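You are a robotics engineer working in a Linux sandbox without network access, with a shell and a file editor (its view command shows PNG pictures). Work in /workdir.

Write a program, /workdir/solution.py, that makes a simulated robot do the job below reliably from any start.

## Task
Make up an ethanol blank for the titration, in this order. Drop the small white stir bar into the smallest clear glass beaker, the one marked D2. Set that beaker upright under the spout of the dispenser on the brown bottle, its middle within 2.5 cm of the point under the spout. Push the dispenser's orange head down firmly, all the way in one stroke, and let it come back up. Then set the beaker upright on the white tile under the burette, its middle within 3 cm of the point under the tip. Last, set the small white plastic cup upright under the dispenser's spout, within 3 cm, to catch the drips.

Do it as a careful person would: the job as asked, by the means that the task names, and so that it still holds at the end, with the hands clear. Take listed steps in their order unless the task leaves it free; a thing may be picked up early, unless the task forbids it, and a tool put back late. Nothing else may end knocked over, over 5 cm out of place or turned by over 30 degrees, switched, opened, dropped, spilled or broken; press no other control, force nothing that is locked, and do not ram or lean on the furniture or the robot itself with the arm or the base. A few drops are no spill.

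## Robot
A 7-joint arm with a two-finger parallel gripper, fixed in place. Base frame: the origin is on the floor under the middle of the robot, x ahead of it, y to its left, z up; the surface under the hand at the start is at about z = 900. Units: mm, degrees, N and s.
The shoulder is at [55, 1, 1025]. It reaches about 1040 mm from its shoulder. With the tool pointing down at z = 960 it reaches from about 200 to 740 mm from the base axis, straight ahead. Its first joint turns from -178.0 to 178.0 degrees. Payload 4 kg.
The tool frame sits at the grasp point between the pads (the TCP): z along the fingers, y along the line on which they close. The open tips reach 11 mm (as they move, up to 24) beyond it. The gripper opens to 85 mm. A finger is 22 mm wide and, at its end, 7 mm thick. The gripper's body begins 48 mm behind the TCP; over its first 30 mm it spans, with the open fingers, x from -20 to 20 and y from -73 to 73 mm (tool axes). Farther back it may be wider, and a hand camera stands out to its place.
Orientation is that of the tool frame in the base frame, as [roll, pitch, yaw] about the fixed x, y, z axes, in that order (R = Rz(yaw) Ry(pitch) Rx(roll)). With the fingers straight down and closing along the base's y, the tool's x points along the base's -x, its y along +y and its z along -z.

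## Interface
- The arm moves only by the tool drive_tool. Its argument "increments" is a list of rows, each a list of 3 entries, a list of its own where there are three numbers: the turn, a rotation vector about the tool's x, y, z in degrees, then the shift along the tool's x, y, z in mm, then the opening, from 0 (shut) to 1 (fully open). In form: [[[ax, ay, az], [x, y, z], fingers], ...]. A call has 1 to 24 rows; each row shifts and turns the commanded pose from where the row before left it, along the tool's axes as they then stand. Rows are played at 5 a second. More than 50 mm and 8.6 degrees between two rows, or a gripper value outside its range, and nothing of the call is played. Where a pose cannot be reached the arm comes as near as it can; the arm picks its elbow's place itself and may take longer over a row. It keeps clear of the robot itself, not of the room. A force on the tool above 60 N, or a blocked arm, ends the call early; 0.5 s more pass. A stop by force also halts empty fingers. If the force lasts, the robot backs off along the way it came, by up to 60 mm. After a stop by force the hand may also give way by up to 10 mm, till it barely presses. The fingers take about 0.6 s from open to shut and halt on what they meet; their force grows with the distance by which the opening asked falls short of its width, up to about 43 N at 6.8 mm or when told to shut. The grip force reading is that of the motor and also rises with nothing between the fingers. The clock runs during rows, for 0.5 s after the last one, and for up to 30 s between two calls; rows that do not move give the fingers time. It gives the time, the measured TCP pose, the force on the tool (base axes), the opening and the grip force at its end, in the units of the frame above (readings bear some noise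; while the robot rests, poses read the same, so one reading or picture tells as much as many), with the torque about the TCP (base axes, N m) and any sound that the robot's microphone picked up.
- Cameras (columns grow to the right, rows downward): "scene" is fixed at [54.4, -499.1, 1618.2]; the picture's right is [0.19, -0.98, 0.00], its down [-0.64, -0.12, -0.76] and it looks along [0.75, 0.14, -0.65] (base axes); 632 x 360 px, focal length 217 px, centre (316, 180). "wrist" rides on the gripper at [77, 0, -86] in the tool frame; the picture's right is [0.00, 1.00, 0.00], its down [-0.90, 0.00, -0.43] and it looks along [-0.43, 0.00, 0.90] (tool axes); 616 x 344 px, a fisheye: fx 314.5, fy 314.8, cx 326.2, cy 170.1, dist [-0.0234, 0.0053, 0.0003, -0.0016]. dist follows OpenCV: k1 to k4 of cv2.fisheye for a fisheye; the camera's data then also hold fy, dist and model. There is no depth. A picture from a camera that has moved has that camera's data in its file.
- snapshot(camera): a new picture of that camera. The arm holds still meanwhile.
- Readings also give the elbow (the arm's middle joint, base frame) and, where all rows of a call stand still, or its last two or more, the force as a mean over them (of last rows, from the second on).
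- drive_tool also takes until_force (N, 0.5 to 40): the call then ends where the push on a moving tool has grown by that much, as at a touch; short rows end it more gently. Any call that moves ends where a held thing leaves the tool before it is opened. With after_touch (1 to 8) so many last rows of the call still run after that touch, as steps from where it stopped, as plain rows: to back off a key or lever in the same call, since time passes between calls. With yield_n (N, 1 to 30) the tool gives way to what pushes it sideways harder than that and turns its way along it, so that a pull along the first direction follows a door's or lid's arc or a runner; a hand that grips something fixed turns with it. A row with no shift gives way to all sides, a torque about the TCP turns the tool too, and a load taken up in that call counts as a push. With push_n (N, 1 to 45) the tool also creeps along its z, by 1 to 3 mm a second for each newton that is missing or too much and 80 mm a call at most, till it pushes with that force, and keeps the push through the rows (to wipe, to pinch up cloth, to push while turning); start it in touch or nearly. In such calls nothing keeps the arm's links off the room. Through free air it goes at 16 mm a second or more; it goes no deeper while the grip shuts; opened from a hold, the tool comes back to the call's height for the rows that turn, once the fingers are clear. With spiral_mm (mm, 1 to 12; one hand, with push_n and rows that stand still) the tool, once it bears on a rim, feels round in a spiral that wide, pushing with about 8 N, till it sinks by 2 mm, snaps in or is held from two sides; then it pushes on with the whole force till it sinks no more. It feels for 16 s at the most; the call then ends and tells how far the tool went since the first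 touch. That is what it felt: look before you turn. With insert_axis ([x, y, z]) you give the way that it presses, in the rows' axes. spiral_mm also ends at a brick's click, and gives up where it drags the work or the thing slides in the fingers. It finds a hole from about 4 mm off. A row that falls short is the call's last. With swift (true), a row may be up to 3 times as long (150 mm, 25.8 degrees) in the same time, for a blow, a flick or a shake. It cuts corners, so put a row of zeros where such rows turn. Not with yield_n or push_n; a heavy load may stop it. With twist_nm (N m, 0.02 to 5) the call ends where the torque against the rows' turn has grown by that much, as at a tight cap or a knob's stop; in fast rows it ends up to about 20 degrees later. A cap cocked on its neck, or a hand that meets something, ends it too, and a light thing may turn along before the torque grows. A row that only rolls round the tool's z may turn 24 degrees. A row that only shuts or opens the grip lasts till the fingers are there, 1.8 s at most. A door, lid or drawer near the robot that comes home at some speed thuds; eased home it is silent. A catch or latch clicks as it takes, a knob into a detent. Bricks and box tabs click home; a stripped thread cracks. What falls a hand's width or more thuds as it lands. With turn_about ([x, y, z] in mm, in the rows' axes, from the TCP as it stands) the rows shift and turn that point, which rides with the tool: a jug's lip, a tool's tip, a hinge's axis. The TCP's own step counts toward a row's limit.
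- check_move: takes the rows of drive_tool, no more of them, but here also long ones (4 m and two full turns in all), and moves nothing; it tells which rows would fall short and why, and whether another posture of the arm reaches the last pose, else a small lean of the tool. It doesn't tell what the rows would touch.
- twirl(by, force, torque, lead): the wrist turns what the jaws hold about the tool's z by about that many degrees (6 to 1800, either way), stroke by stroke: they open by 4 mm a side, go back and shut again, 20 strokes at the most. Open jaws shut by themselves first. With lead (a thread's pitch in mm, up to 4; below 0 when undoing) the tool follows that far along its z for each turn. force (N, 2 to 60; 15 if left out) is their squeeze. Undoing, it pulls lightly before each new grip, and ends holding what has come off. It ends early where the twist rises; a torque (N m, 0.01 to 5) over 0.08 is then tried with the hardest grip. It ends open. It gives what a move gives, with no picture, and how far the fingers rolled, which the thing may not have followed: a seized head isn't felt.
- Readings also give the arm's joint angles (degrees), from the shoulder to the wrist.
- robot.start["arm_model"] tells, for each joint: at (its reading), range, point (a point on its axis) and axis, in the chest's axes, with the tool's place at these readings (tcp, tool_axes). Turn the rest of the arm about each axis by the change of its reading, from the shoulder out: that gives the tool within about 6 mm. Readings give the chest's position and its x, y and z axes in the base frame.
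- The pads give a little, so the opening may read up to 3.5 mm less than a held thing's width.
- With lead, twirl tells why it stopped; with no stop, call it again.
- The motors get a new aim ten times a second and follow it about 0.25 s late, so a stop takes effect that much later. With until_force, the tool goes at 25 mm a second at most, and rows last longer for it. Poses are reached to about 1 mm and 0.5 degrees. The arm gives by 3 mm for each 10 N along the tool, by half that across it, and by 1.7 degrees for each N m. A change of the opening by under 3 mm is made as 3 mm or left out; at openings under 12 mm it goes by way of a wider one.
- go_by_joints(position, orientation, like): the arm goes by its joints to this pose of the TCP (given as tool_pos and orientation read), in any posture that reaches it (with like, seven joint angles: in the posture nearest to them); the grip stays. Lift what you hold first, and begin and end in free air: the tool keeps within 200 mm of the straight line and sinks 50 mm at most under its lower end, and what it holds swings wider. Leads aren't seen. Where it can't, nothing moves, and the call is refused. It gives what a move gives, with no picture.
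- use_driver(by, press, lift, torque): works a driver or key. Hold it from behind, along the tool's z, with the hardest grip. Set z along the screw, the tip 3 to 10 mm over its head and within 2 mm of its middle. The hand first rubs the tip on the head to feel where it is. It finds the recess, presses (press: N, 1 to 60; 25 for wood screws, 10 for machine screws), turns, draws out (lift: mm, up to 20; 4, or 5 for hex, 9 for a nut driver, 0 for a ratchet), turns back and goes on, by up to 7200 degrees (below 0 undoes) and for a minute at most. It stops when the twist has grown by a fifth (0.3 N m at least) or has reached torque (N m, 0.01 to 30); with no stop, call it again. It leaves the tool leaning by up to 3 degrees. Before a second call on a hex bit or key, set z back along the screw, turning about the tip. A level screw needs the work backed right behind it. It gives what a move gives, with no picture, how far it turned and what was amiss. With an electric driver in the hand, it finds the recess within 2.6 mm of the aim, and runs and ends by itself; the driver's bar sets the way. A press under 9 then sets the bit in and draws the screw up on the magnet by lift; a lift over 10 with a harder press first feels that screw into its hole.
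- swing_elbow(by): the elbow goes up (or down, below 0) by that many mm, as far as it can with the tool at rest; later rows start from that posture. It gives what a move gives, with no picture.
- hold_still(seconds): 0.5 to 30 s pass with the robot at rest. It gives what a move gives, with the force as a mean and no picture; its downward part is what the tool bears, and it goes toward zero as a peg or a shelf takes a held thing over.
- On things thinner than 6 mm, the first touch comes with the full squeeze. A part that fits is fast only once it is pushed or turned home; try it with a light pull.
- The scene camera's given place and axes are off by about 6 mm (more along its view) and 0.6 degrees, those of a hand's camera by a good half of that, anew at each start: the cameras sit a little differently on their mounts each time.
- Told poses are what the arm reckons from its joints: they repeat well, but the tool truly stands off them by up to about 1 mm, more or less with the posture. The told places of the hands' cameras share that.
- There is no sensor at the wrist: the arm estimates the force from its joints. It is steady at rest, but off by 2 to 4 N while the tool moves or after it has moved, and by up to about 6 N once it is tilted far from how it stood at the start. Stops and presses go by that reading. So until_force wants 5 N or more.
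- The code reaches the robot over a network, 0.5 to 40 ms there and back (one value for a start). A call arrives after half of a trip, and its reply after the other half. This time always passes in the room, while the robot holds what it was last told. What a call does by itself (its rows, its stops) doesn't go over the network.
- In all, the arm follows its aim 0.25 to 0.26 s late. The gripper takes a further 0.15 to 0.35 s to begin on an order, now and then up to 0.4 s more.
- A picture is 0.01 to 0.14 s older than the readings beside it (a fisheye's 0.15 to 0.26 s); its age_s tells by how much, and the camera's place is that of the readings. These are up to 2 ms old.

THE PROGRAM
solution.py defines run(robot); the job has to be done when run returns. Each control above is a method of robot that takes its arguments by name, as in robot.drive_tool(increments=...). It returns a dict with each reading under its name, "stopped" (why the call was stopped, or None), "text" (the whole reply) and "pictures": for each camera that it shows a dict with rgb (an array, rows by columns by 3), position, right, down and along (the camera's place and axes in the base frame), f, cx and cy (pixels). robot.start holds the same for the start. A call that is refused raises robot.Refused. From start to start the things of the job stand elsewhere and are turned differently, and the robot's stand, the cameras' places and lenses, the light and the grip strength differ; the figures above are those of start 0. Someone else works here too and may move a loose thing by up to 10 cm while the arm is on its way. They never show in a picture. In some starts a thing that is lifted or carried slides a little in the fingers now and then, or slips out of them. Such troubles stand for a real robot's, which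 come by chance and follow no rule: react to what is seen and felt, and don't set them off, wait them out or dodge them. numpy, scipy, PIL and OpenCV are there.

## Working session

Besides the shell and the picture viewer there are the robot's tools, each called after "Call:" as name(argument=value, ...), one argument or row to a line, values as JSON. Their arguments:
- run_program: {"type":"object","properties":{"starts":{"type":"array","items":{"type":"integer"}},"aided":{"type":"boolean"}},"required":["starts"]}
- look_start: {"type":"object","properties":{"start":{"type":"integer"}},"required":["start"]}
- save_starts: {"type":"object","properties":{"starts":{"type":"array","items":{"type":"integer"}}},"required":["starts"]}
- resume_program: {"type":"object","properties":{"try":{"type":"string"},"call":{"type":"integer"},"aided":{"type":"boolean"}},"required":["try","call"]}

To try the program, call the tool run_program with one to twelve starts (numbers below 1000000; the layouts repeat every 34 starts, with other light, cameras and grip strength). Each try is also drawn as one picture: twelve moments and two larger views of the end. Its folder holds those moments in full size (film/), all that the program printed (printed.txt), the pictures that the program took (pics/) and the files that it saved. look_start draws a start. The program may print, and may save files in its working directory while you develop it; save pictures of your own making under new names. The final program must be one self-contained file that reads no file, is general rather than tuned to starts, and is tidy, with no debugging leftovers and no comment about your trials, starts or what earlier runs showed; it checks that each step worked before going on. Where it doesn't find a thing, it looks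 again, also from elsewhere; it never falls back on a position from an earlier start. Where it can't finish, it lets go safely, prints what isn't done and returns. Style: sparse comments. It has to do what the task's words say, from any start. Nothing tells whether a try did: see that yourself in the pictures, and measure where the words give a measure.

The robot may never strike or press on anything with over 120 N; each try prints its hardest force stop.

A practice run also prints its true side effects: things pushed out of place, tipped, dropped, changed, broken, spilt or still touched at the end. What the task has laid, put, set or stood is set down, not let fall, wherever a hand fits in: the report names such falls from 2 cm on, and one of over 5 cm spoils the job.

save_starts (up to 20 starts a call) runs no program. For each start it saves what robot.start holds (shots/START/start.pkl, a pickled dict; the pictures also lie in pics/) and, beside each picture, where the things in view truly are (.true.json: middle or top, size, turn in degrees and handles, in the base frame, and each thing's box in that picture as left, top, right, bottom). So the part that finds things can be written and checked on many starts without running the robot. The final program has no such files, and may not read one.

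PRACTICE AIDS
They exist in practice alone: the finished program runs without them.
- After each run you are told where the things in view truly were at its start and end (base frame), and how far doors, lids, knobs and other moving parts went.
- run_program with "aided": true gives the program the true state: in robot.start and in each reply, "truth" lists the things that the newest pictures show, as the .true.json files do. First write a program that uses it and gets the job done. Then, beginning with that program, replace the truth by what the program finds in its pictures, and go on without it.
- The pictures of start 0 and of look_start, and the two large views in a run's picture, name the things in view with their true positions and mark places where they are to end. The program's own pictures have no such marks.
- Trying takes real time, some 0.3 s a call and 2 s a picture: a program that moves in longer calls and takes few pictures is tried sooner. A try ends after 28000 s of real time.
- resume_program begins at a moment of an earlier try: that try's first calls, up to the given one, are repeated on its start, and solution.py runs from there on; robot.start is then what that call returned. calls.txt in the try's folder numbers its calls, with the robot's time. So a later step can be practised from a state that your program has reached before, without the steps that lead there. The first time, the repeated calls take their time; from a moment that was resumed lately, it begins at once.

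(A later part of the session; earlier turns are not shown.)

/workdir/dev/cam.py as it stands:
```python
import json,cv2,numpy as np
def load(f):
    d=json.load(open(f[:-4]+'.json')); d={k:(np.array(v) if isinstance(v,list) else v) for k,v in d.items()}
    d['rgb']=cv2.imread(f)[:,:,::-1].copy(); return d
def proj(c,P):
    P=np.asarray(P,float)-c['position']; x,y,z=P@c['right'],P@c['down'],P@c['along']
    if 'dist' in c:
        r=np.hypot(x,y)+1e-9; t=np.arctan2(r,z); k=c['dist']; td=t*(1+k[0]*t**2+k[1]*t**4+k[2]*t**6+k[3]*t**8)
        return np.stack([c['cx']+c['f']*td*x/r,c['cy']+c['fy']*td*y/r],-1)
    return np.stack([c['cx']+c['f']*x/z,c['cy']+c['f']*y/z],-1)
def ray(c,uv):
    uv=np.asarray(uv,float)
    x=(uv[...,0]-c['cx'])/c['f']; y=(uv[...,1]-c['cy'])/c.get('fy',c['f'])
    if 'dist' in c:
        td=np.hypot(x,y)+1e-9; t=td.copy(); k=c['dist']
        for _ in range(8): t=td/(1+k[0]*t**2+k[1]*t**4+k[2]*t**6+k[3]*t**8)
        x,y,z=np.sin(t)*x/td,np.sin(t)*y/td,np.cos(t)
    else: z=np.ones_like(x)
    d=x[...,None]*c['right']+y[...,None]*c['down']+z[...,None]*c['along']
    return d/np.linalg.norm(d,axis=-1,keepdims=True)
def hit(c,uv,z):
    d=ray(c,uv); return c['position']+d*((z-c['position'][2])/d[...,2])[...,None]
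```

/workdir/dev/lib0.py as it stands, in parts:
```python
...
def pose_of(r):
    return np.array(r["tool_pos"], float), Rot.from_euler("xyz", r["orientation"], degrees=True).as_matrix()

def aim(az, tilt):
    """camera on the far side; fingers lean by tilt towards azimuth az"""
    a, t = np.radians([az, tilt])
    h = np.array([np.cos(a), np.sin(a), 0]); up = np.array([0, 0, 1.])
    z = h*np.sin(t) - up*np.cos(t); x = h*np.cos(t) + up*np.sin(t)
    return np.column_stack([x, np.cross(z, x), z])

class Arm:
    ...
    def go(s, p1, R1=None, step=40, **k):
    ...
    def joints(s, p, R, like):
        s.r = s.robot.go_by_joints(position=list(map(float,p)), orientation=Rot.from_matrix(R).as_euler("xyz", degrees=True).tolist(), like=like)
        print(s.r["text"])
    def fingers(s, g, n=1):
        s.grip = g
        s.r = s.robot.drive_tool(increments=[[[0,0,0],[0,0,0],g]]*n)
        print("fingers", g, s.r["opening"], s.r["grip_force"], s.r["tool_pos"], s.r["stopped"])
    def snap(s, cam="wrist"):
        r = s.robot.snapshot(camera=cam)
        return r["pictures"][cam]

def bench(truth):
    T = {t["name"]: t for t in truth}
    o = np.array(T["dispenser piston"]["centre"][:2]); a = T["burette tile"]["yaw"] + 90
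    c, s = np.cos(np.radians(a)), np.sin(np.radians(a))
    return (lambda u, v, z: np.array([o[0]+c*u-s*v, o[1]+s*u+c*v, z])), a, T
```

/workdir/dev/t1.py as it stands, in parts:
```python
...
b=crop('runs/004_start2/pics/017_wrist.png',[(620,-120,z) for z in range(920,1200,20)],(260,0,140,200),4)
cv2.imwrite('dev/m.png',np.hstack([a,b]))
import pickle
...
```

```bash
cd /workdir; grep -E "fingers|stopped" runs/005_start2/printed.txt | cut -c1-110; ls runs/005_start2/pics/*.png; head -12 runs/005_start2/printed.txt | cut -c1-200 | tail -1
cat > dev/t2.py <<'E'
import sys,glob; sys.path.insert(0,'dev')
from cam import *
from lib0 import *
fs=sorted(glob.glob('runs/005_start2/pics/*scene.png'))[1:9]
P=np.array([300,300,1330.]);R0=aim(50,30);R1=R0@Rot.from_euler("z",90,degrees=True).as_matrix();R2=R0@Rot.from_euler("z",-80,degrees=True).as_matrix()
ims=[]
for f,R,ax in [(fs[2],R0,1),(fs[4],R1,0),(fs[5],R1,0),(fs[7],R2,0)]:
  c=load(f);S=4
  v=R.T@(P-c['position']);print(f,(v/np.linalg.norm(v)).round(2))
  ax=0 if abs(v[0])<abs(v[1]) else 1
  # resample onto the tool plane
  a,z=np.meshgrid(np.arange(-140,140,0.5),np.arange(-260,40,0.5))
  Q=P+a[...,None]*R[:,ax]+z[...,None]*R[:,2]
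  uv=proj(c,Q).astype(np.float32)
  im=cv2.remap(c['rgb'][:,:,::-1].copy(),uv[...,0],uv[...,1],cv2.INTER_CUBIC)
  im=(255*(im/255.)**0.6).astype(np.uint8)
  for aa in range(-140,140,20):
    for zz in range(-260,40,20): cv2.circle(im,((aa+140)*2,(zz+260)*2),2 if aa==0 or zz==0 else 1,(0,0,255),-1)
  cv2.putText(im,'xy'[ax],(10,20),0,0.7,(0,0,255),2)
  ims.append(im)
cv2.imwrite('dev/m.png',np.vstack([np.hstack(ims[:2]),np.hstack(ims[2:])]))
E
python3 dev/t2.py
```

```text
fingers 0.6 51.2 0.1 [300.7, 299.5, 1330.3] None
fingers 0.0 0.0 27.1 [300.7, 299.5, 1330.3] None
fingers 0.15 12.8 0.1 [298.9, 300.2, 1330.2] None
fingers 0.6 50.8 0.1 [298.9, 300.2, 1330.2] None
fingers 1.0 84.8 0.1 [298.9, 300.2, 1330.2] None
fingers 1.0 84.8 0.1 [400.3, 100.2, 1149.9] None
go [500. 110. 900.] err [ 0.   0.1 10.9] 0.0 stopped in row 14: the force on the tool changed by as much as wa
fingers 0.6 50.8 0.1 [499.7, 109.9, 1050.3] None
go [500. 110. 900.] err [-0.5  0.4 20.6] 0.1 stopped in row 11: the force on the tool changed by as much as wa
fingers 0.3 26.0 0.1 [499.6, 109.9, 1049.9] None
go [500. 110. 900.] err [-0.3 -0.5 23.7] 0.1 stopped in row 10: the force on the tool changed by as much as wa
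fingers 0.0 0.0 27.3 [500.7, 110.4, 1050.4] None
go [500. 110. 900.] err [ 0.   0.5 23.7] 0.1 stopped in row 10: the force on the tool changed by as much as wa
go [530.  50. 900.] err [-0.6  1.3 25.6] 0.1 stopped in row 17: the force on the tool changed by as much as wa
go [530.  50. 900.] err [-0.3  0.3 24.1] 0.1 stopped in row 18: the force on the tool changed by as much as wa
go [530.  50. 900.] err [-0.3  0.7 33.8] 0.3 stopped in row 16: the force on the tool changed by as much as wa
runs/005_start2/pics/000_scene.png
runs/005_start2/pics/000_wrist.png
runs/005_start2/pics/006_scene.png
runs/005_start2/pics/008_scene.png
runs/005_start2/pics/010_scene.png
runs/005_start2/pics/011_wrist.png
runs/005_start2/pics/013_scene.png
runs/005_start2/pics/015_scene.png
runs/005_start2/pics/016_wrist.png
runs/005_start2/pics/018_scene.png
runs/005_start2/pics/019_wrist.png
runs/005_start2/pics/021_scene.png
runs/005_start2/pics/022_wrist.png
runs/005_start2/pics/026_scene.png
runs/005_start2/pics/061_scene.png
runs/005_start2/pics/067_scene.png
runs/005_start2/pics/073_scene.png
chest axes: [[1.0, 0.0, 0.0], [0.0, 1.0, 0.0], [0.0, 0.0, 1.0]]
runs/005_start2/pics/010_scene.png [-0.32  0.74  0.59]
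runs/005_start2/pics/015_scene.png [0.74 0.32 0.59]
runs/005_start2/pics/018_scene.png [0.74 0.32 0.59]
runs/005_start2/pics/026_scene.png [-0.78 -0.18  0.59]
```

View /workdir/dev/m.png

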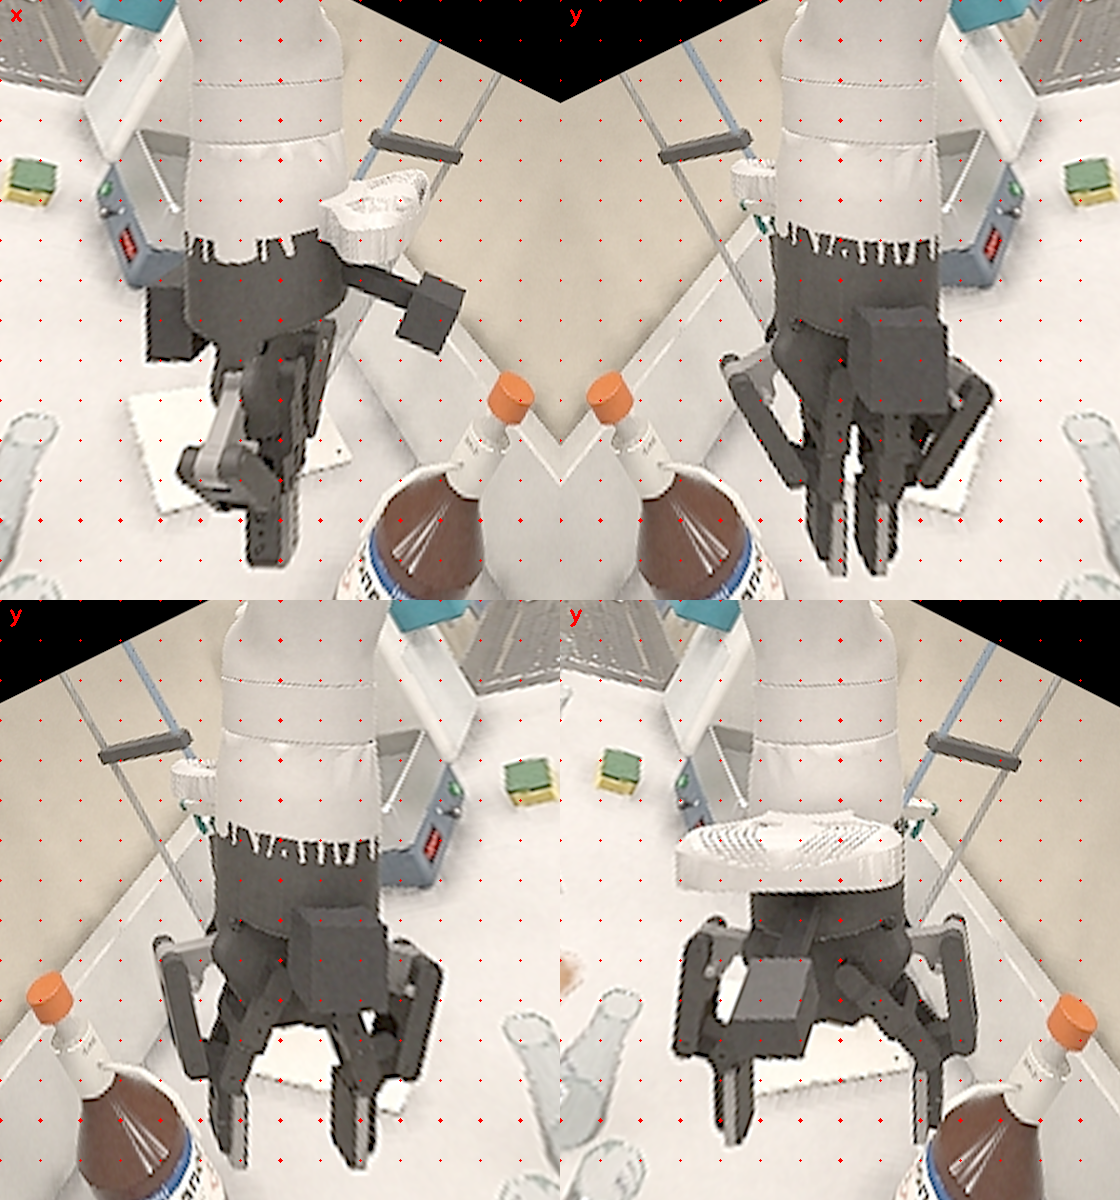

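```bash
cd /workdir; cat > dev/ex3.py <<'E'
def run(robot):
    B, a, T = bench(robot.start["truth"])
    arm = Arm(robot)
    C=robot.start["pictures"]["scene"]["position"]
    arm.go([320, 0, 1200])
    arm.joints([320, 0, 1200], aim(0, 0), [0, 0, 0, 90, 0, 90, 0])
    M=np.array([330,330,1400.])
    v=(M-C)/np.linalg.norm(M-C)
    z=np.array([0.1,0.5,-0.8]); z-=v*(z@v); z/=np.linalg.norm(z)
    R=np.column_stack([np.cross(-v,z),-v,z])
    if R[2,0]<0: R=np.column_stack([np.cross(v,z),v,z])
    P=M+70*z
    print(R,P)
    arm.go([320,100,1300], aim(30, 20))
    arm.fingers(0.14)
    log=[]
    for k in (0,90,0,-90):
        arm.go(P, R@Rot.from_euler("z",k,degrees=True).as_matrix()); log.append((pose_of(arm.r),arm.snap("scene")))
    arm.fingers(0.75); log.append((pose_of(arm.r),arm.snap("scene")))
    pickle.dump(log,open("log.pkl","wb"))
E
cat dev/lib0.py dev/ex3.py > solution.py
```

```text
(no output)
```

Call:
run_program(
  starts=[2],
  aided=true,
)

```text
start 2: the program ran to its end; ended at 27 s after 14 calls; force stops 0; side effects: none; picture: runs/006_start2/film.png
truly, at the start (base frame, mm): stir bar middle [364.0, 206.0, 905.0], turned -63.0 degrees; beaker middle [367.0, 64.0, 936.0], turned 97.0 degrees; dispenser filling spot top [595.0, 170.0, 900.0], turned -90.0 degrees; dispenser piston middle [730.0, 170.0, 1207.0], slid to -0.0 (shut 0.0, open 25.0); burette tile top [620.0, -120.0, 912.0], turned -90.0 degrees; sample cup middle [257.0, 278.0, 923.0], turned -93.0 degrees; burette stopcock middle [593.0, -120.0, 1137.0], turned to -0.0 degrees (shut 0.0, open 90.0); conical flask middle [360.0, -50.0, 970.0], turned -90.0 degrees; bottle-top dispenser middle [694.0, 170.0, 1030.0], turned -90.0 degrees; bottle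 cap middle [630.0, 370.0, 1021.0], turned -90.0 degrees; measuring cylinder middle [500.0, 390.0, 1000.0], turned -90.0 degrees; media bottle middle [630.0, 370.0, 965.0], turned -90.0 degrees; bottle cap middle [780.0, 370.0, 1021.0], turned -90.0 degrees; bottle cap middle [610.0, 510.0, 1059.0], turned -90.0 degrees; media bottle middle [780.0, 370.0, 965.0], turned -90.0 degrees
truly, at the end (base frame, mm): stir bar middle [364.0, 206.0, 905.0], turned -63.0 degrees; beaker middle [367.0, 64.0, 936.0], turned 97.0 degrees; dispenser filling spot top [595.0, 170.0, 900.0], turned -90.0 degrees; dispenser piston middle [730.0, 170.0, 1207.0], slid to -0.0 (shut 0.0, open 25.0); burette tile top [620.0, -120.0, 912.0], turned -90.0 degrees; sample cup middle [257.0, 278.0, 923.0], turned -93.0 degrees; fume hood fan switch middle [145.0, 730.0, 1370.0], turned to -0.0 degrees (shut 0.0, open 90.0); fume hood light switch middle [145.0, 730.0, 1260.0], turned to -0.0 degrees (shut 0.0, open 90.0); measuring cylinder middle [500.0, 390.0, 1000.0], turned -90.0 degrees; bottle cap middle [610.0, 510.0, 1059.0], turned -90.0 degrees; bottle cap middle [630.0, 370.0, 1021.0], turned -90.0 degrees
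truly, parts that move: dispenser piston slides from 0 (shut) to 25 (open) mm: -0 at the start, -0 to -0 on the way, -0 at the end; burette stopcock turns from 0 (shut) to 90 (open) degrees: -0 at the start, -0 to -0 on the way, -0 at the end; fume hood fan switch turns from 0 (shut) to 90 (open) degrees: -0 at the start, -0 to -0 on the way, -0 at the end; fume hood light switch turns from 0 (shut) to 90 (open) degrees: -0 at the start, -0 to -0 on the way, -0 at the end
go [ 320.    0. 1200.] err [ 0.2  0.3 -0.1] 0.4 None [-82.1, 23.4, -118.5, 83.1, 21.7, 107.2, 148.3] [-1.4, -0.3, -0.8] 85.2 2.7 []
time_s: 11.0
tool_pos: [319.5, 0.5, 1200.0]
orientation: [179.9, -0.1, 0.0]
contact_force: [-3.0, 0.2, 0.4]
ft_torque: [-0.18, -0.38, 0.0]
opening: 85.2
grip_force: 0.1
joint angles: [-4.3, -6.5, -3.5, 84.2, -0.3, 102.1, 0.7]
elbow: [11.9, -2.0, 1443.1]
chest position: [0.1, 0.2, 1024.9]
chest axes: [[1.0, 0.0, 0.0], [0.0, 1.0, 0.0], [0.0, 0.0, 1.0]]
[[ 0.68914421  0.71270711 -0.13087717]
 [ 0.57263381 -0.42496185  0.70106914]
 [ 0.44403916 -0.55808243 -0.70098019]] [ 320.83859832  379.07484001 1350.93138684]
go [ 320.  100. 1300.] err [ 0.9 -0.2  0.2] 0.3 None [8.1, -13.3, -4.1, 73.4, -7.0, 100.6, 15.4] [-0.6, -0.6, -1.3] 85.2 12.5 []
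fingers 0.14 12.1 0.2 [320.5, 99.3, 1300.2] None
go [ 321.  379. 1351.] err [1.5 0.3 0.4] 0.3 None [18.5, 8.3, -12.4, 58.1, -40.4, 93.9, 8.2] [-1.4, 0.3, -0.9] 12.1 16.3 []
go [ 321.  379. 1351.] err [-0.1 -0.9  0.8] 0.4 None [22.3, 7.3, -7.0, 59.4, -42.1, 93.9, -80.5] [-0.2, -1.4, 1.7] 12.1 19.3 []
go [ 321.  379. 1351.] err [-0.2  0.2 -0.8] 0.3 None [17.8, 8.1, -13.3, 58.6, -40.2, 93.7, 8.5] [-0.3, 0.4, 0.6] 12.1 22.3 []
go [ 321.  379. 1351.] err [-0.3 -0.5  0.5] 0.2 None [12.7, 8.2, -20.0, 58.5, -38.7, 92.9, 97.4] [-0.6, 0.2, -1.4] 12.1 25.2 []
fingers 0.75 63.9 0.0 [320.7, 378.5, 1351.3] None
```

```bash
cd /workdir; cat > dev/t2.py <<'E'
import sys,glob; sys.path.insert(0,'dev')
from cam import *
from lib0 import *
log=pickle.load(open(sorted(glob.glob('runs/*/log.pkl'))[-1],'rb'))
ims=[]
for (P,R),c in [log[0],log[1],log[4]]:
  v=R.T@(P-70*R[:,2]-c['position']);print((v/np.linalg.norm(v)).round(2),np.linalg.norm(v))
  ax=0 if abs(v[0])<abs(v[1]) else 1
  a,z=np.meshgrid(np.arange(-100,100,1/3),np.arange(-220,40,1/3))
  Q=P+a[...,None]*R[:,ax]+z[...,None]*R[:,2]
  uv=proj(c,Q).astype(np.float32)
  im=cv2.remap(c['rgb'][:,:,::-1].copy(),uv[...,0],uv[...,1],cv2.INTER_CUBIC)
  im=(255*(im/255.)**0.6).astype(np.uint8)
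  for aa in range(-100,100,20):
    for zz in range(-220,40,20): cv2.circle(im,((aa+100)*3,(zz+220)*3),3 if aa==0 or zz==0 else 1,(0,0,255),-1)
  cv2.putText(im,'xy'[ax],(10,20),0,0.7,(0,0,255),2)
  ims.append(im)
cv2.imwrite('dev/m.png',np.hstack(ims))
E
python3 dev/t2.py
```

```text
[0.01 1.   0.  ] 391.2810326048268
[ 1.    0.   -0.01] 390.709364091267
[-1.  0.  0.] 390.27693960740504
```

View /workdir/dev/m.png

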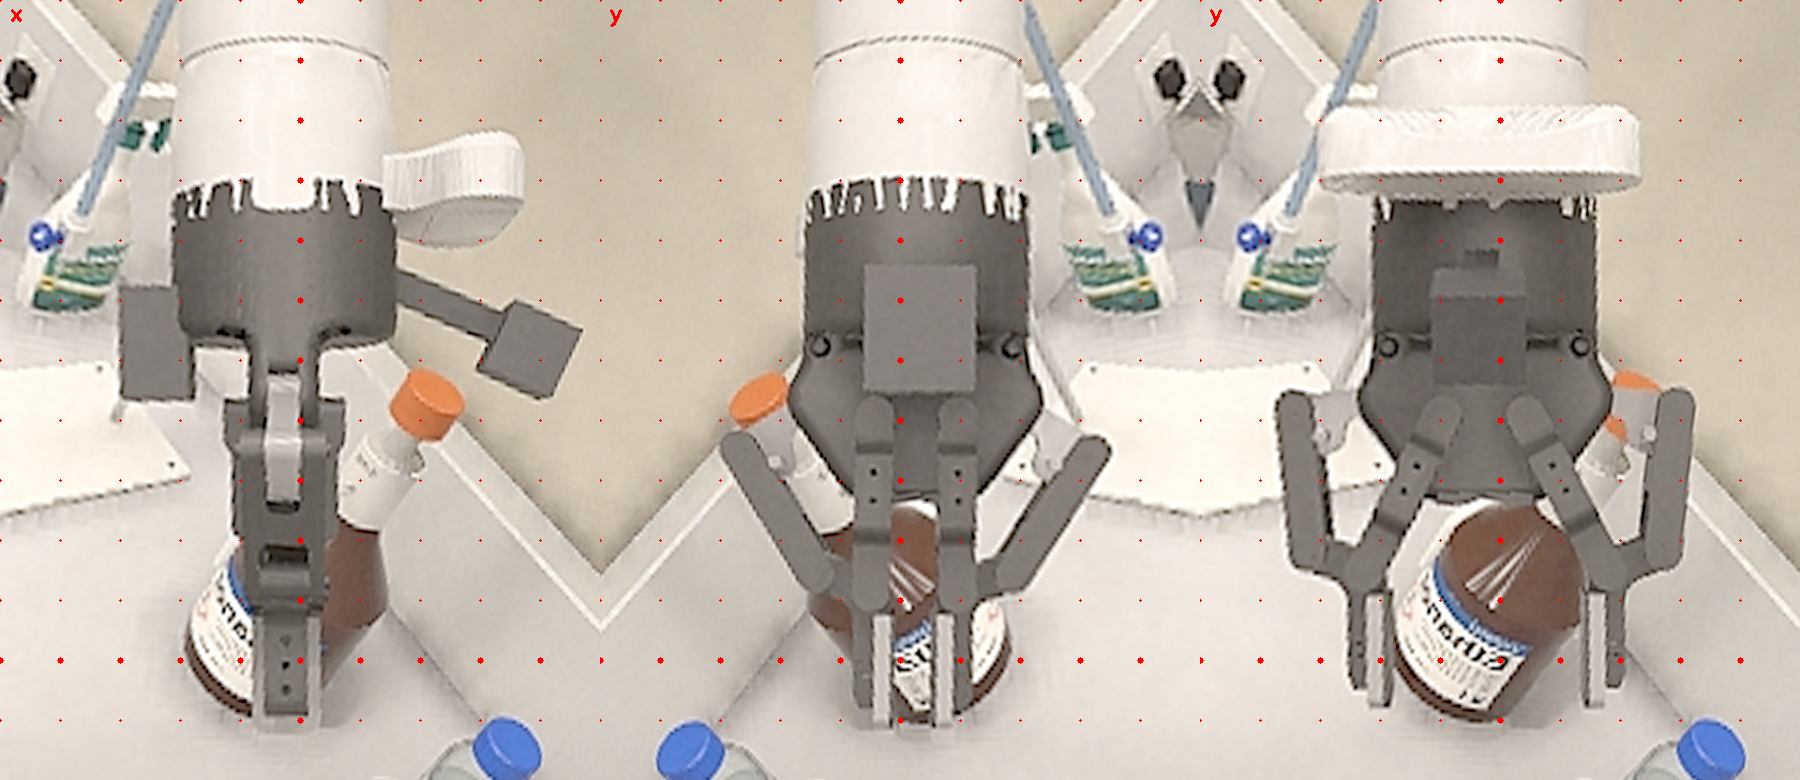

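```bash
cd /workdir; cat > dev/t3.py <<'E'
import sys,glob; sys.path.insert(0,'dev')
from cam import *
ims=[]
for f in ['008_wrist','011_wrist','014_wrist','005_scene']:
  c=load(f'runs/004_start2/pics/{f}.png')
  v,u=np.meshgrid(np.arange(600,-500,-1.25),np.arange(200,-620,-1.25))
  Q=np.stack([u+730,v+170,np.full_like(u,900)],-1)
  uv=proj(c,Q).astype(np.float32)
  im=cv2.remap(c['rgb'][:,:,::-1].copy(),uv[...,0],uv[...,1],cv2.INTER_CUBIC)
  for uu in range(200,-620,-100):
    for vv in range(600,-500,-100): cv2.circle(im,(int((600-vv)/1.25),int((200-uu)/1.25)),4 if uu==0 or vv==0 else 2,(0,0,255),-1)
  ims.append(im)
cv2.imwrite('dev/m.png',np.vstack([np.hstack(ims[:2]),np.hstack(ims[2:])]))
import pickle
from lib0 import *
for s in range(0,8):
    d=pickle.load(open(f'shots/{s}/start.pkl','rb')); p,R=pose_of(d); c=d['pictures']['wrist']
    print((R.T@(c['position']-p)).round(1),(R.T@c['along']).round(3),c['f'],c['cx'],c['cy'],c['dist'],c['rgb'].shape)
E
python3 dev/t3.py
```

```text
[ 76.3   0.6 -85.5] [-0.431 -0.     0.902] 314.5 326.2 170.1 [-0.0234  0.0053  0.0003 -0.0016] (344, 616, 3)
[ 77.6   0.4 -85.6] [-0.431 -0.     0.902] 314.5 326.2 170.1 [-0.0234  0.0053  0.0003 -0.0016] (344, 616, 3)
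[ 76.2   0.8 -85.4] [-0.431  0.     0.902] 314.5 326.2 170.1 [-0.0234  0.0053  0.0003 -0.0016] (344, 616, 3)
[ 77.7  -0.1 -85.6] [-0.43  -0.002  0.903] 314.5 326.2 170.1 [-0.0234  0.0053  0.0003 -0.0016] (344, 616, 3)
[ 77.2   1.1 -85.6] [-0.431  0.001  0.902] 314.5 326.2 170.1 [-0.0234  0.0053  0.0003 -0.0016] (344, 616, 3)
[ 75.8   0.3 -85.6] [-0.431 -0.001  0.903] 314.5 326.2 170.1 [-0.0234  0.0053  0.0003 -0.0016] (344, 616, 3)
[ 75.8  -0.7 -85.7] [-0.431  0.     0.902] 314.5 326.2 170.1 [-0.0234  0.0053  0.0003 -0.0016] (344, 616, 3)
[ 76.1  -0.6 -85.5] [-0.43  -0.001  0.903] 314.5 326.2 170.1 [-0.0234  0.0053  0.0003 -0.0016] (344, 616, 3)
```

View /workdir/dev/m.png

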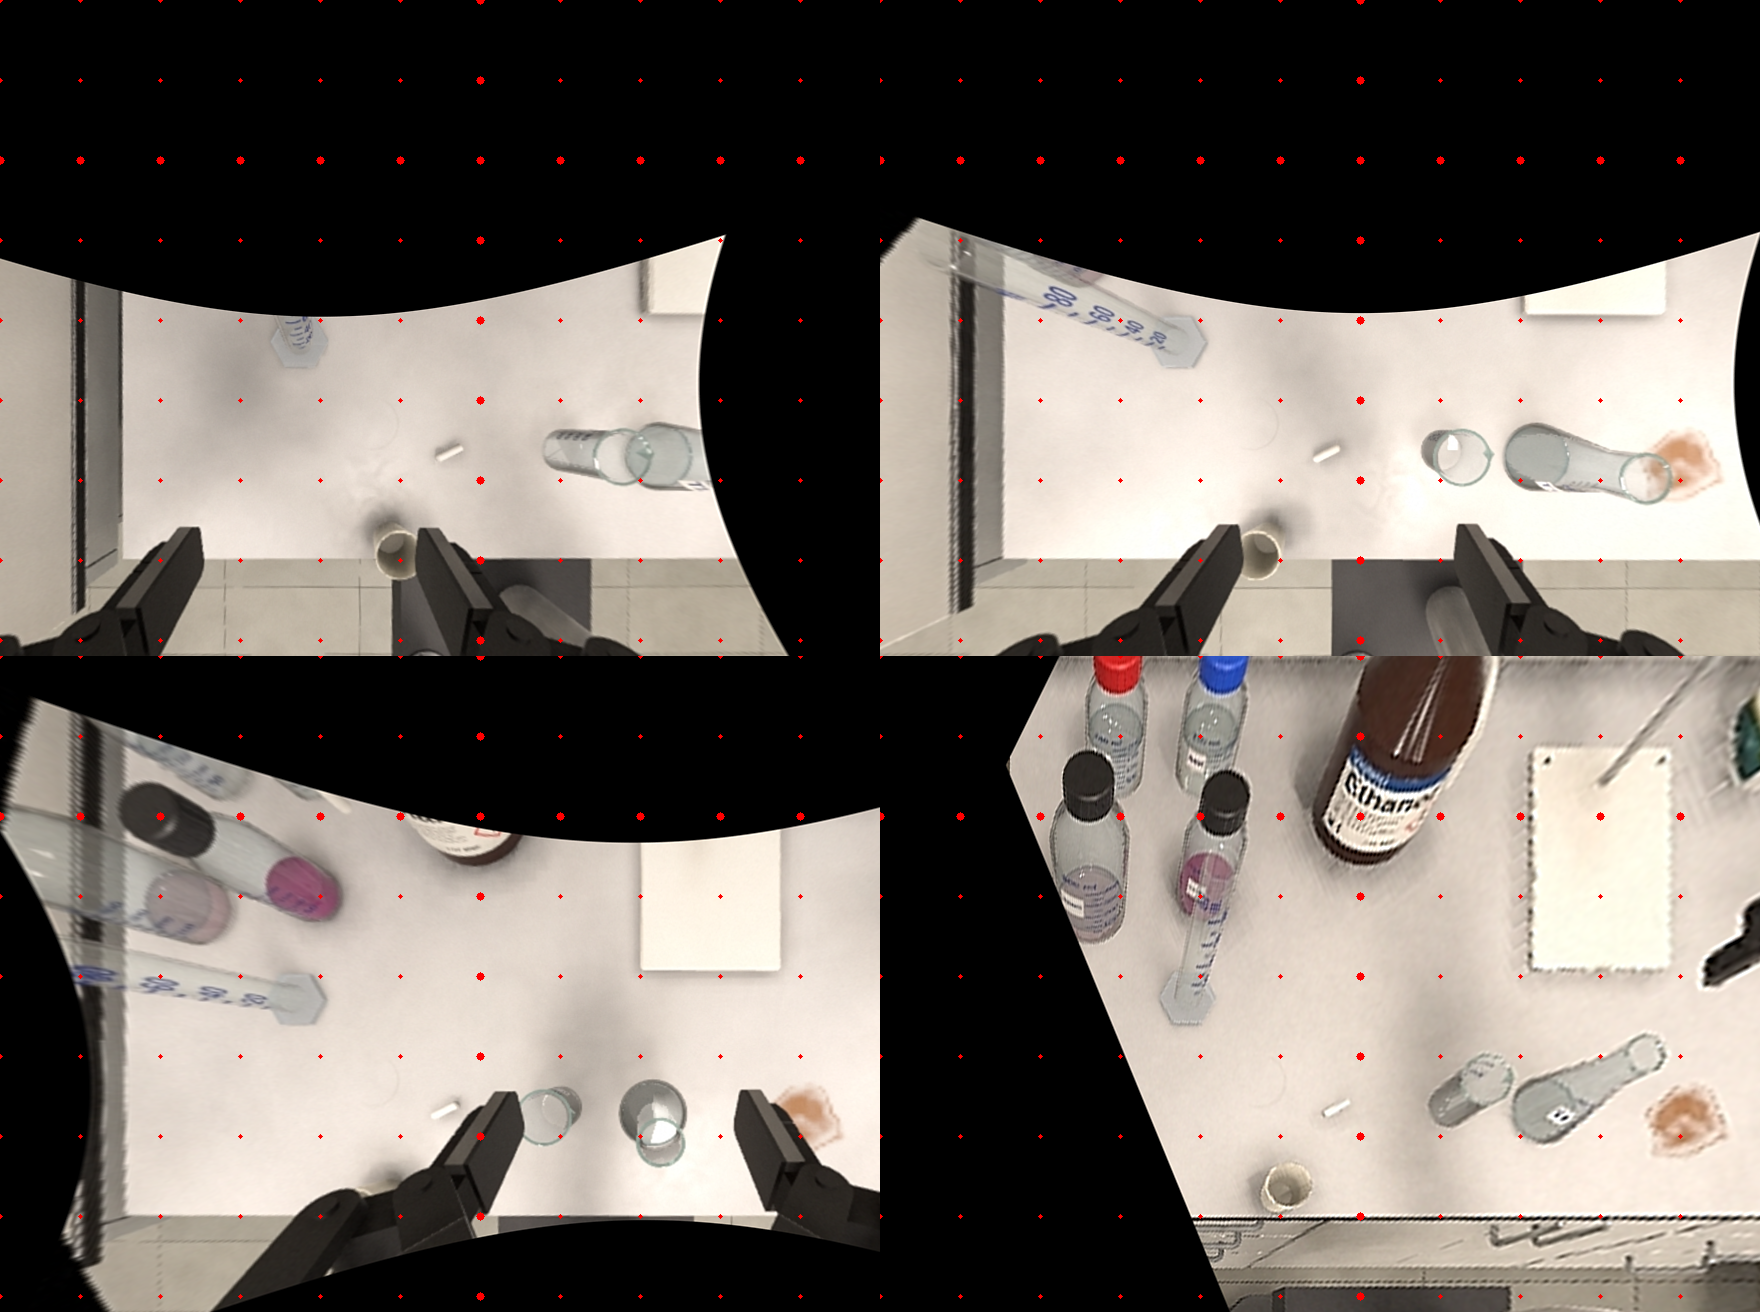

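```bash
cd /workdir; cat > dev/core.py <<'E'
import cv2
import numpy as np
from scipy import ndimage, optimize
from scipy.spatial.transform import Rotation

BENCH = 900.0
UP = np.array([0.0, 0.0, 1.0])
SHOULDER = np.array([60.0, 0.0, 1025.0])
UPPER_ARM, FOREARM, HAND = 421.0, 314.0, 310.0
FULL = 85.0


class Failed(Exception):
    pass


def heading(degrees):
    a = np.radians(degrees)
    return np.stack([np.cos(a), np.sin(a), np.zeros_like(a)], -1)


def bearing(p, origin=SHOULDER):
    return np.degrees(np.arctan2(p[..., 1] - origin[1], p[..., 0] - origin[0]))


def unit(v):
    return v / (np.linalg.norm(v, axis=-1, keepdims=True) + 1e-9)


def dot(a, b):
    return (a * b).sum(-1)


# ---------------------------------------------------------------- hand and clearance
# A pose is (x, y, z, swing, lean). The fingers close on a level line and lean away from the
# camera by `lean`, towards the compass direction `swing`, counted from the arm's outward line.

def axes(pose):
    ahead = heading(bearing(pose) + pose[..., 3])
    lean = np.radians(pose[..., 4])[..., None]
    z = ahead * np.sin(lean) - UP * np.cos(lean)
    x = -ahead * np.cos(lean) - UP * np.sin(lean)
    return np.stack([x, np.cross(z, x), z], -1)


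def facing(point, direction, lean):
    point = np.asarray(point, float)
    return np.array([*point, (direction - bearing(point)) % 360, lean])


def shifted(pose, shift):
    return facing(pose[:3] + shift, bearing(pose) + pose[3], pose[4])


def backed(pose, distance):
    return shifted(pose, -distance * axes(pose)[:, 2])


def tip_reach(opening):
    return np.interp(opening, [25, 51, 64, 85], [24, 20.5, 17, 11])


def hand_spheres(opening):
    half, tip = opening / 2, tip_reach(opening)
    knee, knuckle = np.array([half + 22, tip - 51]), np.array([60 + opening / 14, -69 - opening / 4])
    outline = [(half + 6, tip - back, 4) for back in (7, 20, 34)]
    outline += [(*(knee + (knuckle - knee) * s), 8) for s in np.linspace(0, 1, 5)]
    fingers = [(sx * x, sy * y, z, 7) for y, z, x in outline for sx in (-1, 1) for sy in (-1, 1)]
    body = [(0, -20, -74, 25), (0, 20, -74, 25), (0, 0, -120, 41), (0, 0, -155, 41), (0, 0, -195, 42),
            (0, 0, -235, 45), (0, 0, -275, 50), (0, 0, -HAND, 62)]
    box = [(-44, y, z, 14) for y in (-7, 7) for z in (-97, -115)]
    cameras = [(81, 0, -103, 21), (55, 0, -115, 12), (56, -29, -158, 22), (56, 29, -158, 22)]
    return np.array(fingers + body + box + cameras, float)


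def arm_margins(pose, frame):
    """Room left to the limits of the elbow-up arm (about mm), and points on its forearm."""
    x, z = frame[..., 0], frame[..., 2]
    reach = pose[..., :3] - HAND * z - SHOULDER
    span = np.linalg.norm(reach, axis=-1)
    side = unit(np.cross(UP, reach))
    cosine = np.clip((UPPER_ARM ** 2 + span ** 2 - FOREARM ** 2) / (2 * UPPER_ARM * span), -1, 1)[..., None]
    elbow = UPPER_ARM * (unit(reach) * cosine + np.cross(unit(reach), side) * np.sqrt(1 - cosine ** 2))
    fore = unit(reach - elbow)
    hinge = unit(np.cross(fore, z))
    bend = np.degrees(np.arccos(np.clip(dot(fore, z), -1, 1)))
    twist = np.degrees(np.arccos(np.clip(dot(hinge, side), -1, 1)))
    roll = np.degrees(np.arccos(np.clip(dot(np.cross(z, hinge), x), -1, 1)))
    outward = dot(reach, heading(bearing(pose)))
    margins = [span - 235, 745 - span, 3 * (119 - bend), 2.5 * (bend - 5), 1.5 * (172 - twist),
               1.5 * (172 - roll), np.linalg.norm(reach[..., :2], axis=-1) - 40, outward + 90]
    forearm = [SHOULDER + reach - back * fore for back in (80, 180, FOREARM)]
    return np.stack(margins, -1), np.stack(forearm, -2)


class Room:
    """Upright cylinders (x, y, radius, bottom, top) by name, and walls (normal, offset)."""

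    def __init__(self):
        self.solids = {"robot": [(*SHOULDER[:2], 55, 700, 1090)]}
        self.walls = []

    def margins(self, pose, spheres, skip=()):
        frame = axes(pose)
        limits, forearm = arm_margins(pose, frame)
        centres = pose[..., None, :3] + np.swapaxes(frame @ spheres[:, :3].T, -1, -2)
        centres = np.concatenate([centres, forearm], -2).astype(np.float32)
        radii = np.concatenate([spheres[:, 3], [52] * 3]).astype(np.float32)
        gaps = [(offset - centres @ normal - radii).min(-1) for normal, offset in self.walls]
        for name, parts in self.solids.items():
            if name in skip:
                continue
            near = []
            for x, y, radius, bottom, top in np.array(parts, np.float32):
                out = np.sqrt((centres[..., 0] - x) ** 2 + (centres[..., 1] - y) ** 2) - radius
                over = np.maximum(bottom - centres[..., 2], centres[..., 2] - top)
                outside = np.sqrt(np.maximum(out, 0) ** 2 + np.maximum(over, 0) ** 2)
                near.append((outside + np.minimum(np.maximum(out, over), 0) - radii).min(-1))
            gaps.append(np.min(near, 0))
        return np.concatenate([np.stack(gaps, -1), limits], -1)

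    def route(self, start, goal, spheres, skip=(), level=False):
        """A short, roomy path of poses and its least margin; a level one keeps height and lean."""
        rng = np.random.default_rng(0)
        weight = np.array([1, 1, 1, 2.0, 3.0])
        scatter = np.array([90, 90, 0, 50, 0] if level else [90, 90, 80, 40, 15], float)
        floor = min(start[2], goal[2])

        def paths(vias, steps):
            knots = np.concatenate([np.broadcast_to(start, (len(vias), 1, 5)), vias,
                                    np.broadcast_to(goal, (len(vias), 1, 5))], 1)
            knots[..., 2] = np.maximum(knots[..., 2], floor)
            knots[..., 3] = np.clip(knots[..., 3], 0, 360)
            s = np.linspace(0, 1, steps, endpoint=False)[:, None]
            legs = knots[:, :-1, None] * (1 - s) + knots[:, 1:, None] * s
            return np.concatenate([legs.reshape(len(vias), -1, 5), knots[:, -1:]], 1)

        def costs(path):
            lengths = np.linalg.norm(np.diff(path, axis=1) * weight, axis=-1)
            rate = 1 + crowding(self.margins((path[:, 1:] + path[:, :-1]) / 2, spheres, skip))
            return (lengths * rate).sum(1) + (lengths ** 2).sum(1) / 60

        def least(path):
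            return self.margins(path, spheres, skip).min()

        straight = start + (goal - start) * np.array([[0.25], [0.5], [0.75]])
        best = paths(straight[None], 30)[0]
        ends = least(np.array([start, goal]))
        if least(best) >= min(35, ends - 2):
            return best, least(best)
        for boldness in (1.0, 1.5, 2.0):
            mean, spread, elite = straight, np.tile(scatter * boldness, (3, 1)), straight[None]
            for _ in range(14):
                noise = rng.normal(size=(90, 3, 5)) * 0.75 + rng.normal(size=(90, 1, 5)) * 0.65
                vias = np.concatenate([elite, mean + spread * noise])
                elite = vias[np.argsort(costs(paths(vias, 8)))[:10]]
                mean, spread = elite.mean(0), 0.7 * elite.std(0) + 0.3 * spread
            best = max(best, paths(elite[:1], 30)[0], key=lambda path: (round(least(path)), path is not best))
            if least(best) >= min(15, ends - 3):
                break
        return best, least(best)


def crowding(margins):
    return ((np.maximum(40 - margins, 0) / 15) ** 2 + np.maximum(10 - margins, 0) * 3).sum(-1)


# ---------------------------------------------------------------- arm

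class Arm:
    def __init__(self, robot, room):
        self.robot, self.room = robot, room
        self.state = robot.start
        self.opening = FULL
        self.load = None

    @property
    def position(self):
        return np.array(self.state["tool_pos"], float)

    @property
    def frame(self):
        return Rotation.from_euler("xyz", self.state["orientation"], degrees=True).as_matrix()

    @property
    def pose(self):
        _, y, z = self.frame.T
        ahead = np.cross(y, UP)
        return facing(self.position, bearing(ahead, (0, 0)), np.degrees(np.arctan2(z @ ahead, -z[2])))

    def spheres(self):
        hand = hand_spheres(self.state["opening"])
        return hand if self.load is None else np.vstack([hand, self.load])

    def play(self, points, frames, **options):
        """Drive through the waypoints, one row each; returns why it stopped, if it did."""
        for first in range(0, len(points), 24):
            point, frame, rows = self.position, self.frame, []
            for next_point, next_frame in zip(points[first:first + 24], frames[first:first + 24]):
                turn = Rotation.from_matrix(frame.T @ next_frame).as_rotvec(degrees=True)
                turn *= min(1, 8.5 / (np.linalg.norm(turn) + 1e-9))
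                shift = frame.T @ (next_point - point)
                shift *= min(1, 49 / (np.linalg.norm(shift) + 1e-9))
                rows.append([turn.tolist(), shift.tolist(), self.opening / FULL])
                point, frame = point + frame @ shift, frame @ Rotation.from_rotvec(turn, degrees=True).as_matrix()
            self.state = self.robot.drive_tool(increments=rows, **options)
            if self.state["stopped"]:
                return self.state["stopped"]
        return None

    def follow(self, path, step, **options):
        frames = axes(path)
        turns = Rotation.from_matrix(np.swapaxes(frames[:-1], 1, 2) @ frames[1:]).magnitude()
        shifts = np.linalg.norm(np.diff(path[:, :3], axis=0), axis=1)
        effort = np.maximum(shifts / step, np.degrees(turns) / min(7.5, 2 + step / 5)) + 1e-6
        effort = np.concatenate([[0], np.cumsum(effort)])
        marks = np.linspace(0, effort[-1], int(np.ceil(effort[-1])) + 1)[1:]
        poses = np.column_stack([np.interp(marks, effort, column) for column in path.T])
        return self.play(poses[:, :3], axes(poses), **options)

    def line(self, goal, step=20, **options):
        return self.follow(np.linspace(self.pose, goal, 30), step, **options)

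    def grip(self, opening):
        self.opening = float(np.clip(opening, 0, FULL))
        self.state = self.robot.drive_tool(increments=[[[0, 0, 0], [0, 0, 0], self.opening / FULL]])
        return self.state["opening"]

    def picture(self, camera="wrist"):
        return self.robot.snapshot(camera=camera)["pictures"][camera]
E
cat > dev/aid1.py <<'E'

import pickle, time
VESSEL = {"beaker": dict(r=27, h=72, grip=45, lean=50, w=50), "sample cup": dict(r=27, h=45, grip=29, lean=45, w=48)}
CARRY = 25

class Spy:
    def __init__(s, robot):
        s.robot = robot; s.start = robot.start; s.T = {}; s.log = []; s.n = 0; s.note(robot.start, "start"); s.pics = []; s.tag = ""
    def note(s, r, what):
        for t in r.get("truth", []):
            old = s.T.get(t["name"]); s.T[t["name"]] = t
            if old and t["name"] in ("stir bar", "beaker", "sample cup") and (np.abs(np.subtract(old["centre"], t["centre"])).max() > 0 or old["tilt"] != t["tilt"]):
                print("     ~", t["name"], t["centre"], "tilt", t["tilt"], "yaw", t["yaw"], "rel", np.subtract(t["centre"], r["tool_pos"]).round())
    def __getattr__(s, name):
        def call(**k):
            r = getattr(s.robot, name)(**k); s.n += 1
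            if name == "snapshot":
                s.pics.append((s.tag, {a: b for a, b in r["pictures"][k["camera"]].items()}, r.get("truth"), r["tool_pos"], r["orientation"], r["opening"]))
            elif name != "check_move":
                print("  #%d %s t=%.1f" % (s.n, name, r["time_s"]), r["tool_pos"], "open", r["opening"], r["grip_force"], "F", r["contact_force"], "q", np.round(r["joint angles"]).astype(int).tolist(), (r["stopped"] or "")[:70], r.get("sound", ""))
            s.note(r, name)
            return r
        return call

def run(robot):
    robot = Spy(robot)
    try:
        job(robot)
    except Failed as e:
        print("FAILED", e)
    pickle.dump(robot.pics, open("pics.pkl", "wb"))

def job(robot):
    T = robot.T
    o = np.array(T["dispenser piston"]["centre"][:2] + [0.]); a = T["burette tile"]["yaw"] + 90
    U, V = heading(a), heading(a + 90)
    B = lambda u, v, z=0: o + u * U + v * V + z * UP
    C = lambda u, v, *r: (*B(u, v)[:2], *r)
    room = Room()
    room.walls = [(V, V @ B(0, 490))]
    room.solids.update({"flask": [C(-370, -220, 42, 900, 935), C(-370, -220, 33, 935, 965), C(-370, -220, 25, 965, 1042)],
        "cyl": [C(-230, 220, 36, 900, 910), C(-230, 220, 18, 900, 1102)], "bottles": [C(-100, 200, 36, 900, 1035), C(-120, 340, 44, 900, 1072)],
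        "bottle": [C(0, 0, 65, 900, 1100), C(0, 0, 26, 1100, 1222)], "spout": [C(-135, 0, 5, 1068, 1135), C(-100, 0, 25, 1130, 1155), C(-55, 0, 25, 1130, 1155)],
        "burette": [C(-110, -290, 4, 1085, 1125), C(-110, -290, 16, 1120, 1800), C(-138, -290, 14, 1124, 1150), C(-70, -290, 50, 1330, 1400)]})
    arm = Arm(robot, room)
    def update():
        for n, k in VESSEL.items():
            x, y, z = T[n]["centre"]; room.solids[n] = [(x, y, k["r"], 900, z + k["h"] / 2)]
    def travel(goal, skip=(), step=40):
        update(); t = time.time()
        path, m = room.route(arm.pose, goal, arm.spheres(), skip)
        print("travel", goal.round(), "margin %.0f" % m, "%.1fs" % (time.time() - t))
        if m < 0: raise Failed("no route")
        arm.follow(path, step)
        if np.linalg.norm(arm.position - goal[:3]) > 5: print("SHORT", arm.state["text"])
    def snap(tag, cam="wrist"):
        robot.tag = tag; arm.picture(cam)
    home = np.array([300, 0, 1230.])
    n = int(np.linalg.norm(home - arm.position) / 40) + 1
    arm.play(np.linspace(arm.position, home, n + 1)[1:], [arm.frame] * n)
    arm.state = robot.go_by_joints(position=home.tolist(), orientation=[180, 0, 0], like=[0, -10, 0, 82, 0, 108, 0])
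    for b in (15, -35):
        travel(np.array([*(SHOULDER[:2] + 300 * heading(b)[:2]), 1310, 180, -55])); snap("far")
    snap("scene", "scene")
    for v in (-230, 0, 230):
        travel(facing(B(-370, v, 1170), a + 180, -25)); snap("strip")
    # bar
    for attempt in range(3):
        c = np.array(T["stir bar"]["centre"], float)
        travel(facing([c[0], c[1], 1060], bearing(c) + 180, 0)); snap("bar high")
        c = np.array(T["stir bar"]["centre"], float); update()
        cands = []
        for flip in (0, 180):
            for off in (0, -15, 15, -30, 30):
                q = facing([c[0], c[1], 900 + 24 + 1.5], T["stir bar"]["yaw"] + flip + off, 0)
                m = room.margins(np.linspace(q, backed(q, 70), 8), hand_spheres(30)).min(0)
                cands.append((crowding(m) + abs(off) / 8 + abs(q[3] - 180) / 100, m.min(), off, q))
        _, m, off, q = min(cands, key=lambda c: c[0]); print("bar grasp margin", m, off, q)
        if m < 1: raise Failed("bar crowded")
        arm.grip(30); travel(backed(q, 70)); snap("bar low")
        if np.linalg.norm(T["stir bar"]["centre"] - c) > 4: continue
        arm.line(backed(q, 15)); arm.line(q, 4)
        w = arm.grip(0); snap("bar grip")
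        arm.line(backed(q, 90), 15); snap("bar held")
        if arm.state["opening"] < 4:
            arm.grip(30); continue
        for k in range(3):
            b = np.array(T["beaker"]["centre"], float)
            qb = np.array([b[0], b[1], 1040, np.clip(q[3], 120, 240), 0])
            travel(qb, step=25); snap("over beaker")
            if np.linalg.norm(T["beaker"]["centre"] - b) < 3: break
        if arm.state["opening"] < 4:
            arm.grip(30); continue
        off = np.array(T["stir bar"]["centre"]) - arm.position; off[2] = 0
        qb = shifted(qb, -off); qb[2] = 972 + 24 + 5
        arm.line(qb, 10); snap("at rim"); qb[2] = 972 + 24 - 14
        arm.line(qb, 3, until_force=5)
        arm.grip(16); qb[2] = 1060
        arm.line(qb, 10); arm.grip(85); snap("bar in")
        break
    def move(name, target, top, azs, skip=()):
        k = VESSEL[name]
        for attempt in range(4):
            c = np.array(T[name]["centre"], float); update()
            base = T[name]["foot_top_z"][0]
            if T[name]["tilt"] > 10: raise Failed("tipped")
            def cands(p, z, dirs, skip):
                out = []
                for d in dirs:
                    q = backed(facing([p[0], p[1], z + k["grip"]], d, k["lean"]), 3)
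                    line = np.vstack([np.linspace(q, backed(q, 80), 6), shifted(q, CARRY * UP)])
                    m = room.margins(line, hand_spheres(FULL), skip).min(0)
                    out.append((crowding(m), m.min(), q))
                return out
            picks = cands(c, base, range(0, 360, 10), (name,)); puts = cands(target, top, a + np.array(azs), (name,))
            _, m1, q1, m2, q2 = min(((p[0] + u[0] + abs(p[2][3] - u[2][3]) / 40, p[1], p[2], u[1], u[2]) for p in picks for u in puts), key=lambda c: c[0])
            print("MOVE", name, "pick", q1.round(), round(m1), "put", q2.round(), round(m2))
            arm.grip(85); travel(backed(q1, 80)); snap("pre " + name)
            if np.linalg.norm(T[name]["centre"] - c) > 4: continue
            arm.line(q1, 12)
            arm.grip(k["w"] - 6); snap("grip " + name)
            zc = max(base, top) + CARRY + k["grip"]
            R = axes(q1); arm.load = np.array([[*(R.T @ (np.array([c[0], c[1], base + h]) - q1[:3])), 31] for h in (15, k["h"] - 15)])
            qa, qb = q1.copy(), q2.copy(); qa[2] = qb[2] = zc
            st = arm.line(qa, 8)
            if not st:
                update(); t = time.time()
                path, m = room.route(arm.pose, qb, arm.spheres(), (name,), level=True)
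                print("carry margin %.0f" % m, "%.1fs" % (time.time() - t))
                st = arm.follow(path, 15)
            snap("carried " + name)
            if st:
                print("LOST", arm.state["text"]); arm.load = None; arm.grip(85); arm.line(backed(arm.pose, 80)); continue
            arm.line(shifted(q2, -6 * UP), 3, until_force=6)
            arm.load = None; arm.grip(85); snap("set " + name)
            arm.line(backed(arm.pose, 80), 12); snap("post " + name)
            return
        raise Failed("move")
    def over(p, tag):
        travel(facing(np.array([p[0], p[1], 1100]) - 130 * U, a + 180, -40)); snap(tag)
    spot, tile = B(-135, 0), B(-110, -290)
    move("beaker", spot, 900, range(-60, 61, 10))
    over(spot, "over spot")
    head = B(0, 0, 1222); arm.grip(0)
    q = facing(head + 30 * UP, bearing(head) + 180, -45); q = shifted(q, -9 * heading(bearing(head)))
    travel(shifted(q, 40 * UP - 60 * heading(bearing(head)))); snap("head")
    travel(shifted(q, 15 * UP)); snap("head near")
    arm.line(shifted(q, -20 * UP), 2, until_force=5)
    z0 = arm.position[2]
    arm.line(shifted(arm.pose, -45 * UP), 5, until_force=40); snap("pressed")
    print("stroke", z0 - arm.position[2], T["dispenser piston"]["now"])
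    arm.line(shifted(q, 25 * UP), 8); snap("head up"); print(T["dispenser piston"]["now"])
    move("beaker", tile, 912, range(-70, 71, 10))
    over(tile, "over tile")
    c = np.array(T["sample cup"]["centre"], float)
    travel(facing([c[0], c[1], 1100], bearing(c) + 180, 0)); snap("cup high")
    move("sample cup", spot, 900, range(-60, 61, 10))
    over(spot, "end")
E
cat dev/core.py dev/aid1.py > solution.py; python3 - <<'E'
import sys; sys.path.insert(0,'/workdir/dev')
from core import *
# compare the analytic limits with joint readings seen before
for q,j in [(facing([530,50,1040.],270,40),[25.9,33.8,-3.2,74.3,36.1,93.4,56.1]),(facing([340,0,1200.],180,0),0),(np.array([595,170,945,30,50.]),0),(np.array([495,170,945,30,50.]),0),(np.array([300,0,1310,180,-55.]),0)]:
    m,_=arm_margins(q,axes(q)); print(q,m.round(),'bend',119-m[2]/3,'twist',172-m[4]/1.5,'roll',172-m[5]/1.5,j)
E
```

```text
[ 530.           50.         1040.          263.92754359   40.        ] [354. 156.  79. 219. 206. 172. 492. 584.] bend 92.73380820349203 twist 34.646712449090984 roll 57.192118884131844 [25.9, 33.8, -3.2, 74.3, 36.1, 93.4, 56.1]
[ 340.    0. 1200.  180.    0.] [325. 185.  51. 242. 258. 258. 240. 370.] bend 101.92480525799485 twist 0.002594970946574904 roll 0.0025904489980348444 0
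[595. 170. 945.  30.  50.] [159. 351. 252.  75. 117. 184. 335. 446.] bend 35.077808817144756 twist 93.87456057000328 roll 49.30795660296616 0
[495. 170. 945.  30.  50.] [ 76. 434. 240.  85. 110. 202. 247. 351.] bend 39.05893192776378 twist 98.55334770425742 roll 37.08687859088474 0
[ 300.    0. 1310.  180.  -55.] [ 228.  282. -156.  415.  258.  -12.  -26.   76.] bend 171.10345556128516 twist 0.006551757332346142 roll 179.99348429307554 0
```

```bash
cd /workdir; sed -i 's/SHOULDER\[:2\] + 300 \* heading/SHOULDER[:2] + 330 * heading/' dev/aid1.py; cat dev/core.py dev/aid1.py > solution.py
```

```text
(no output)
```

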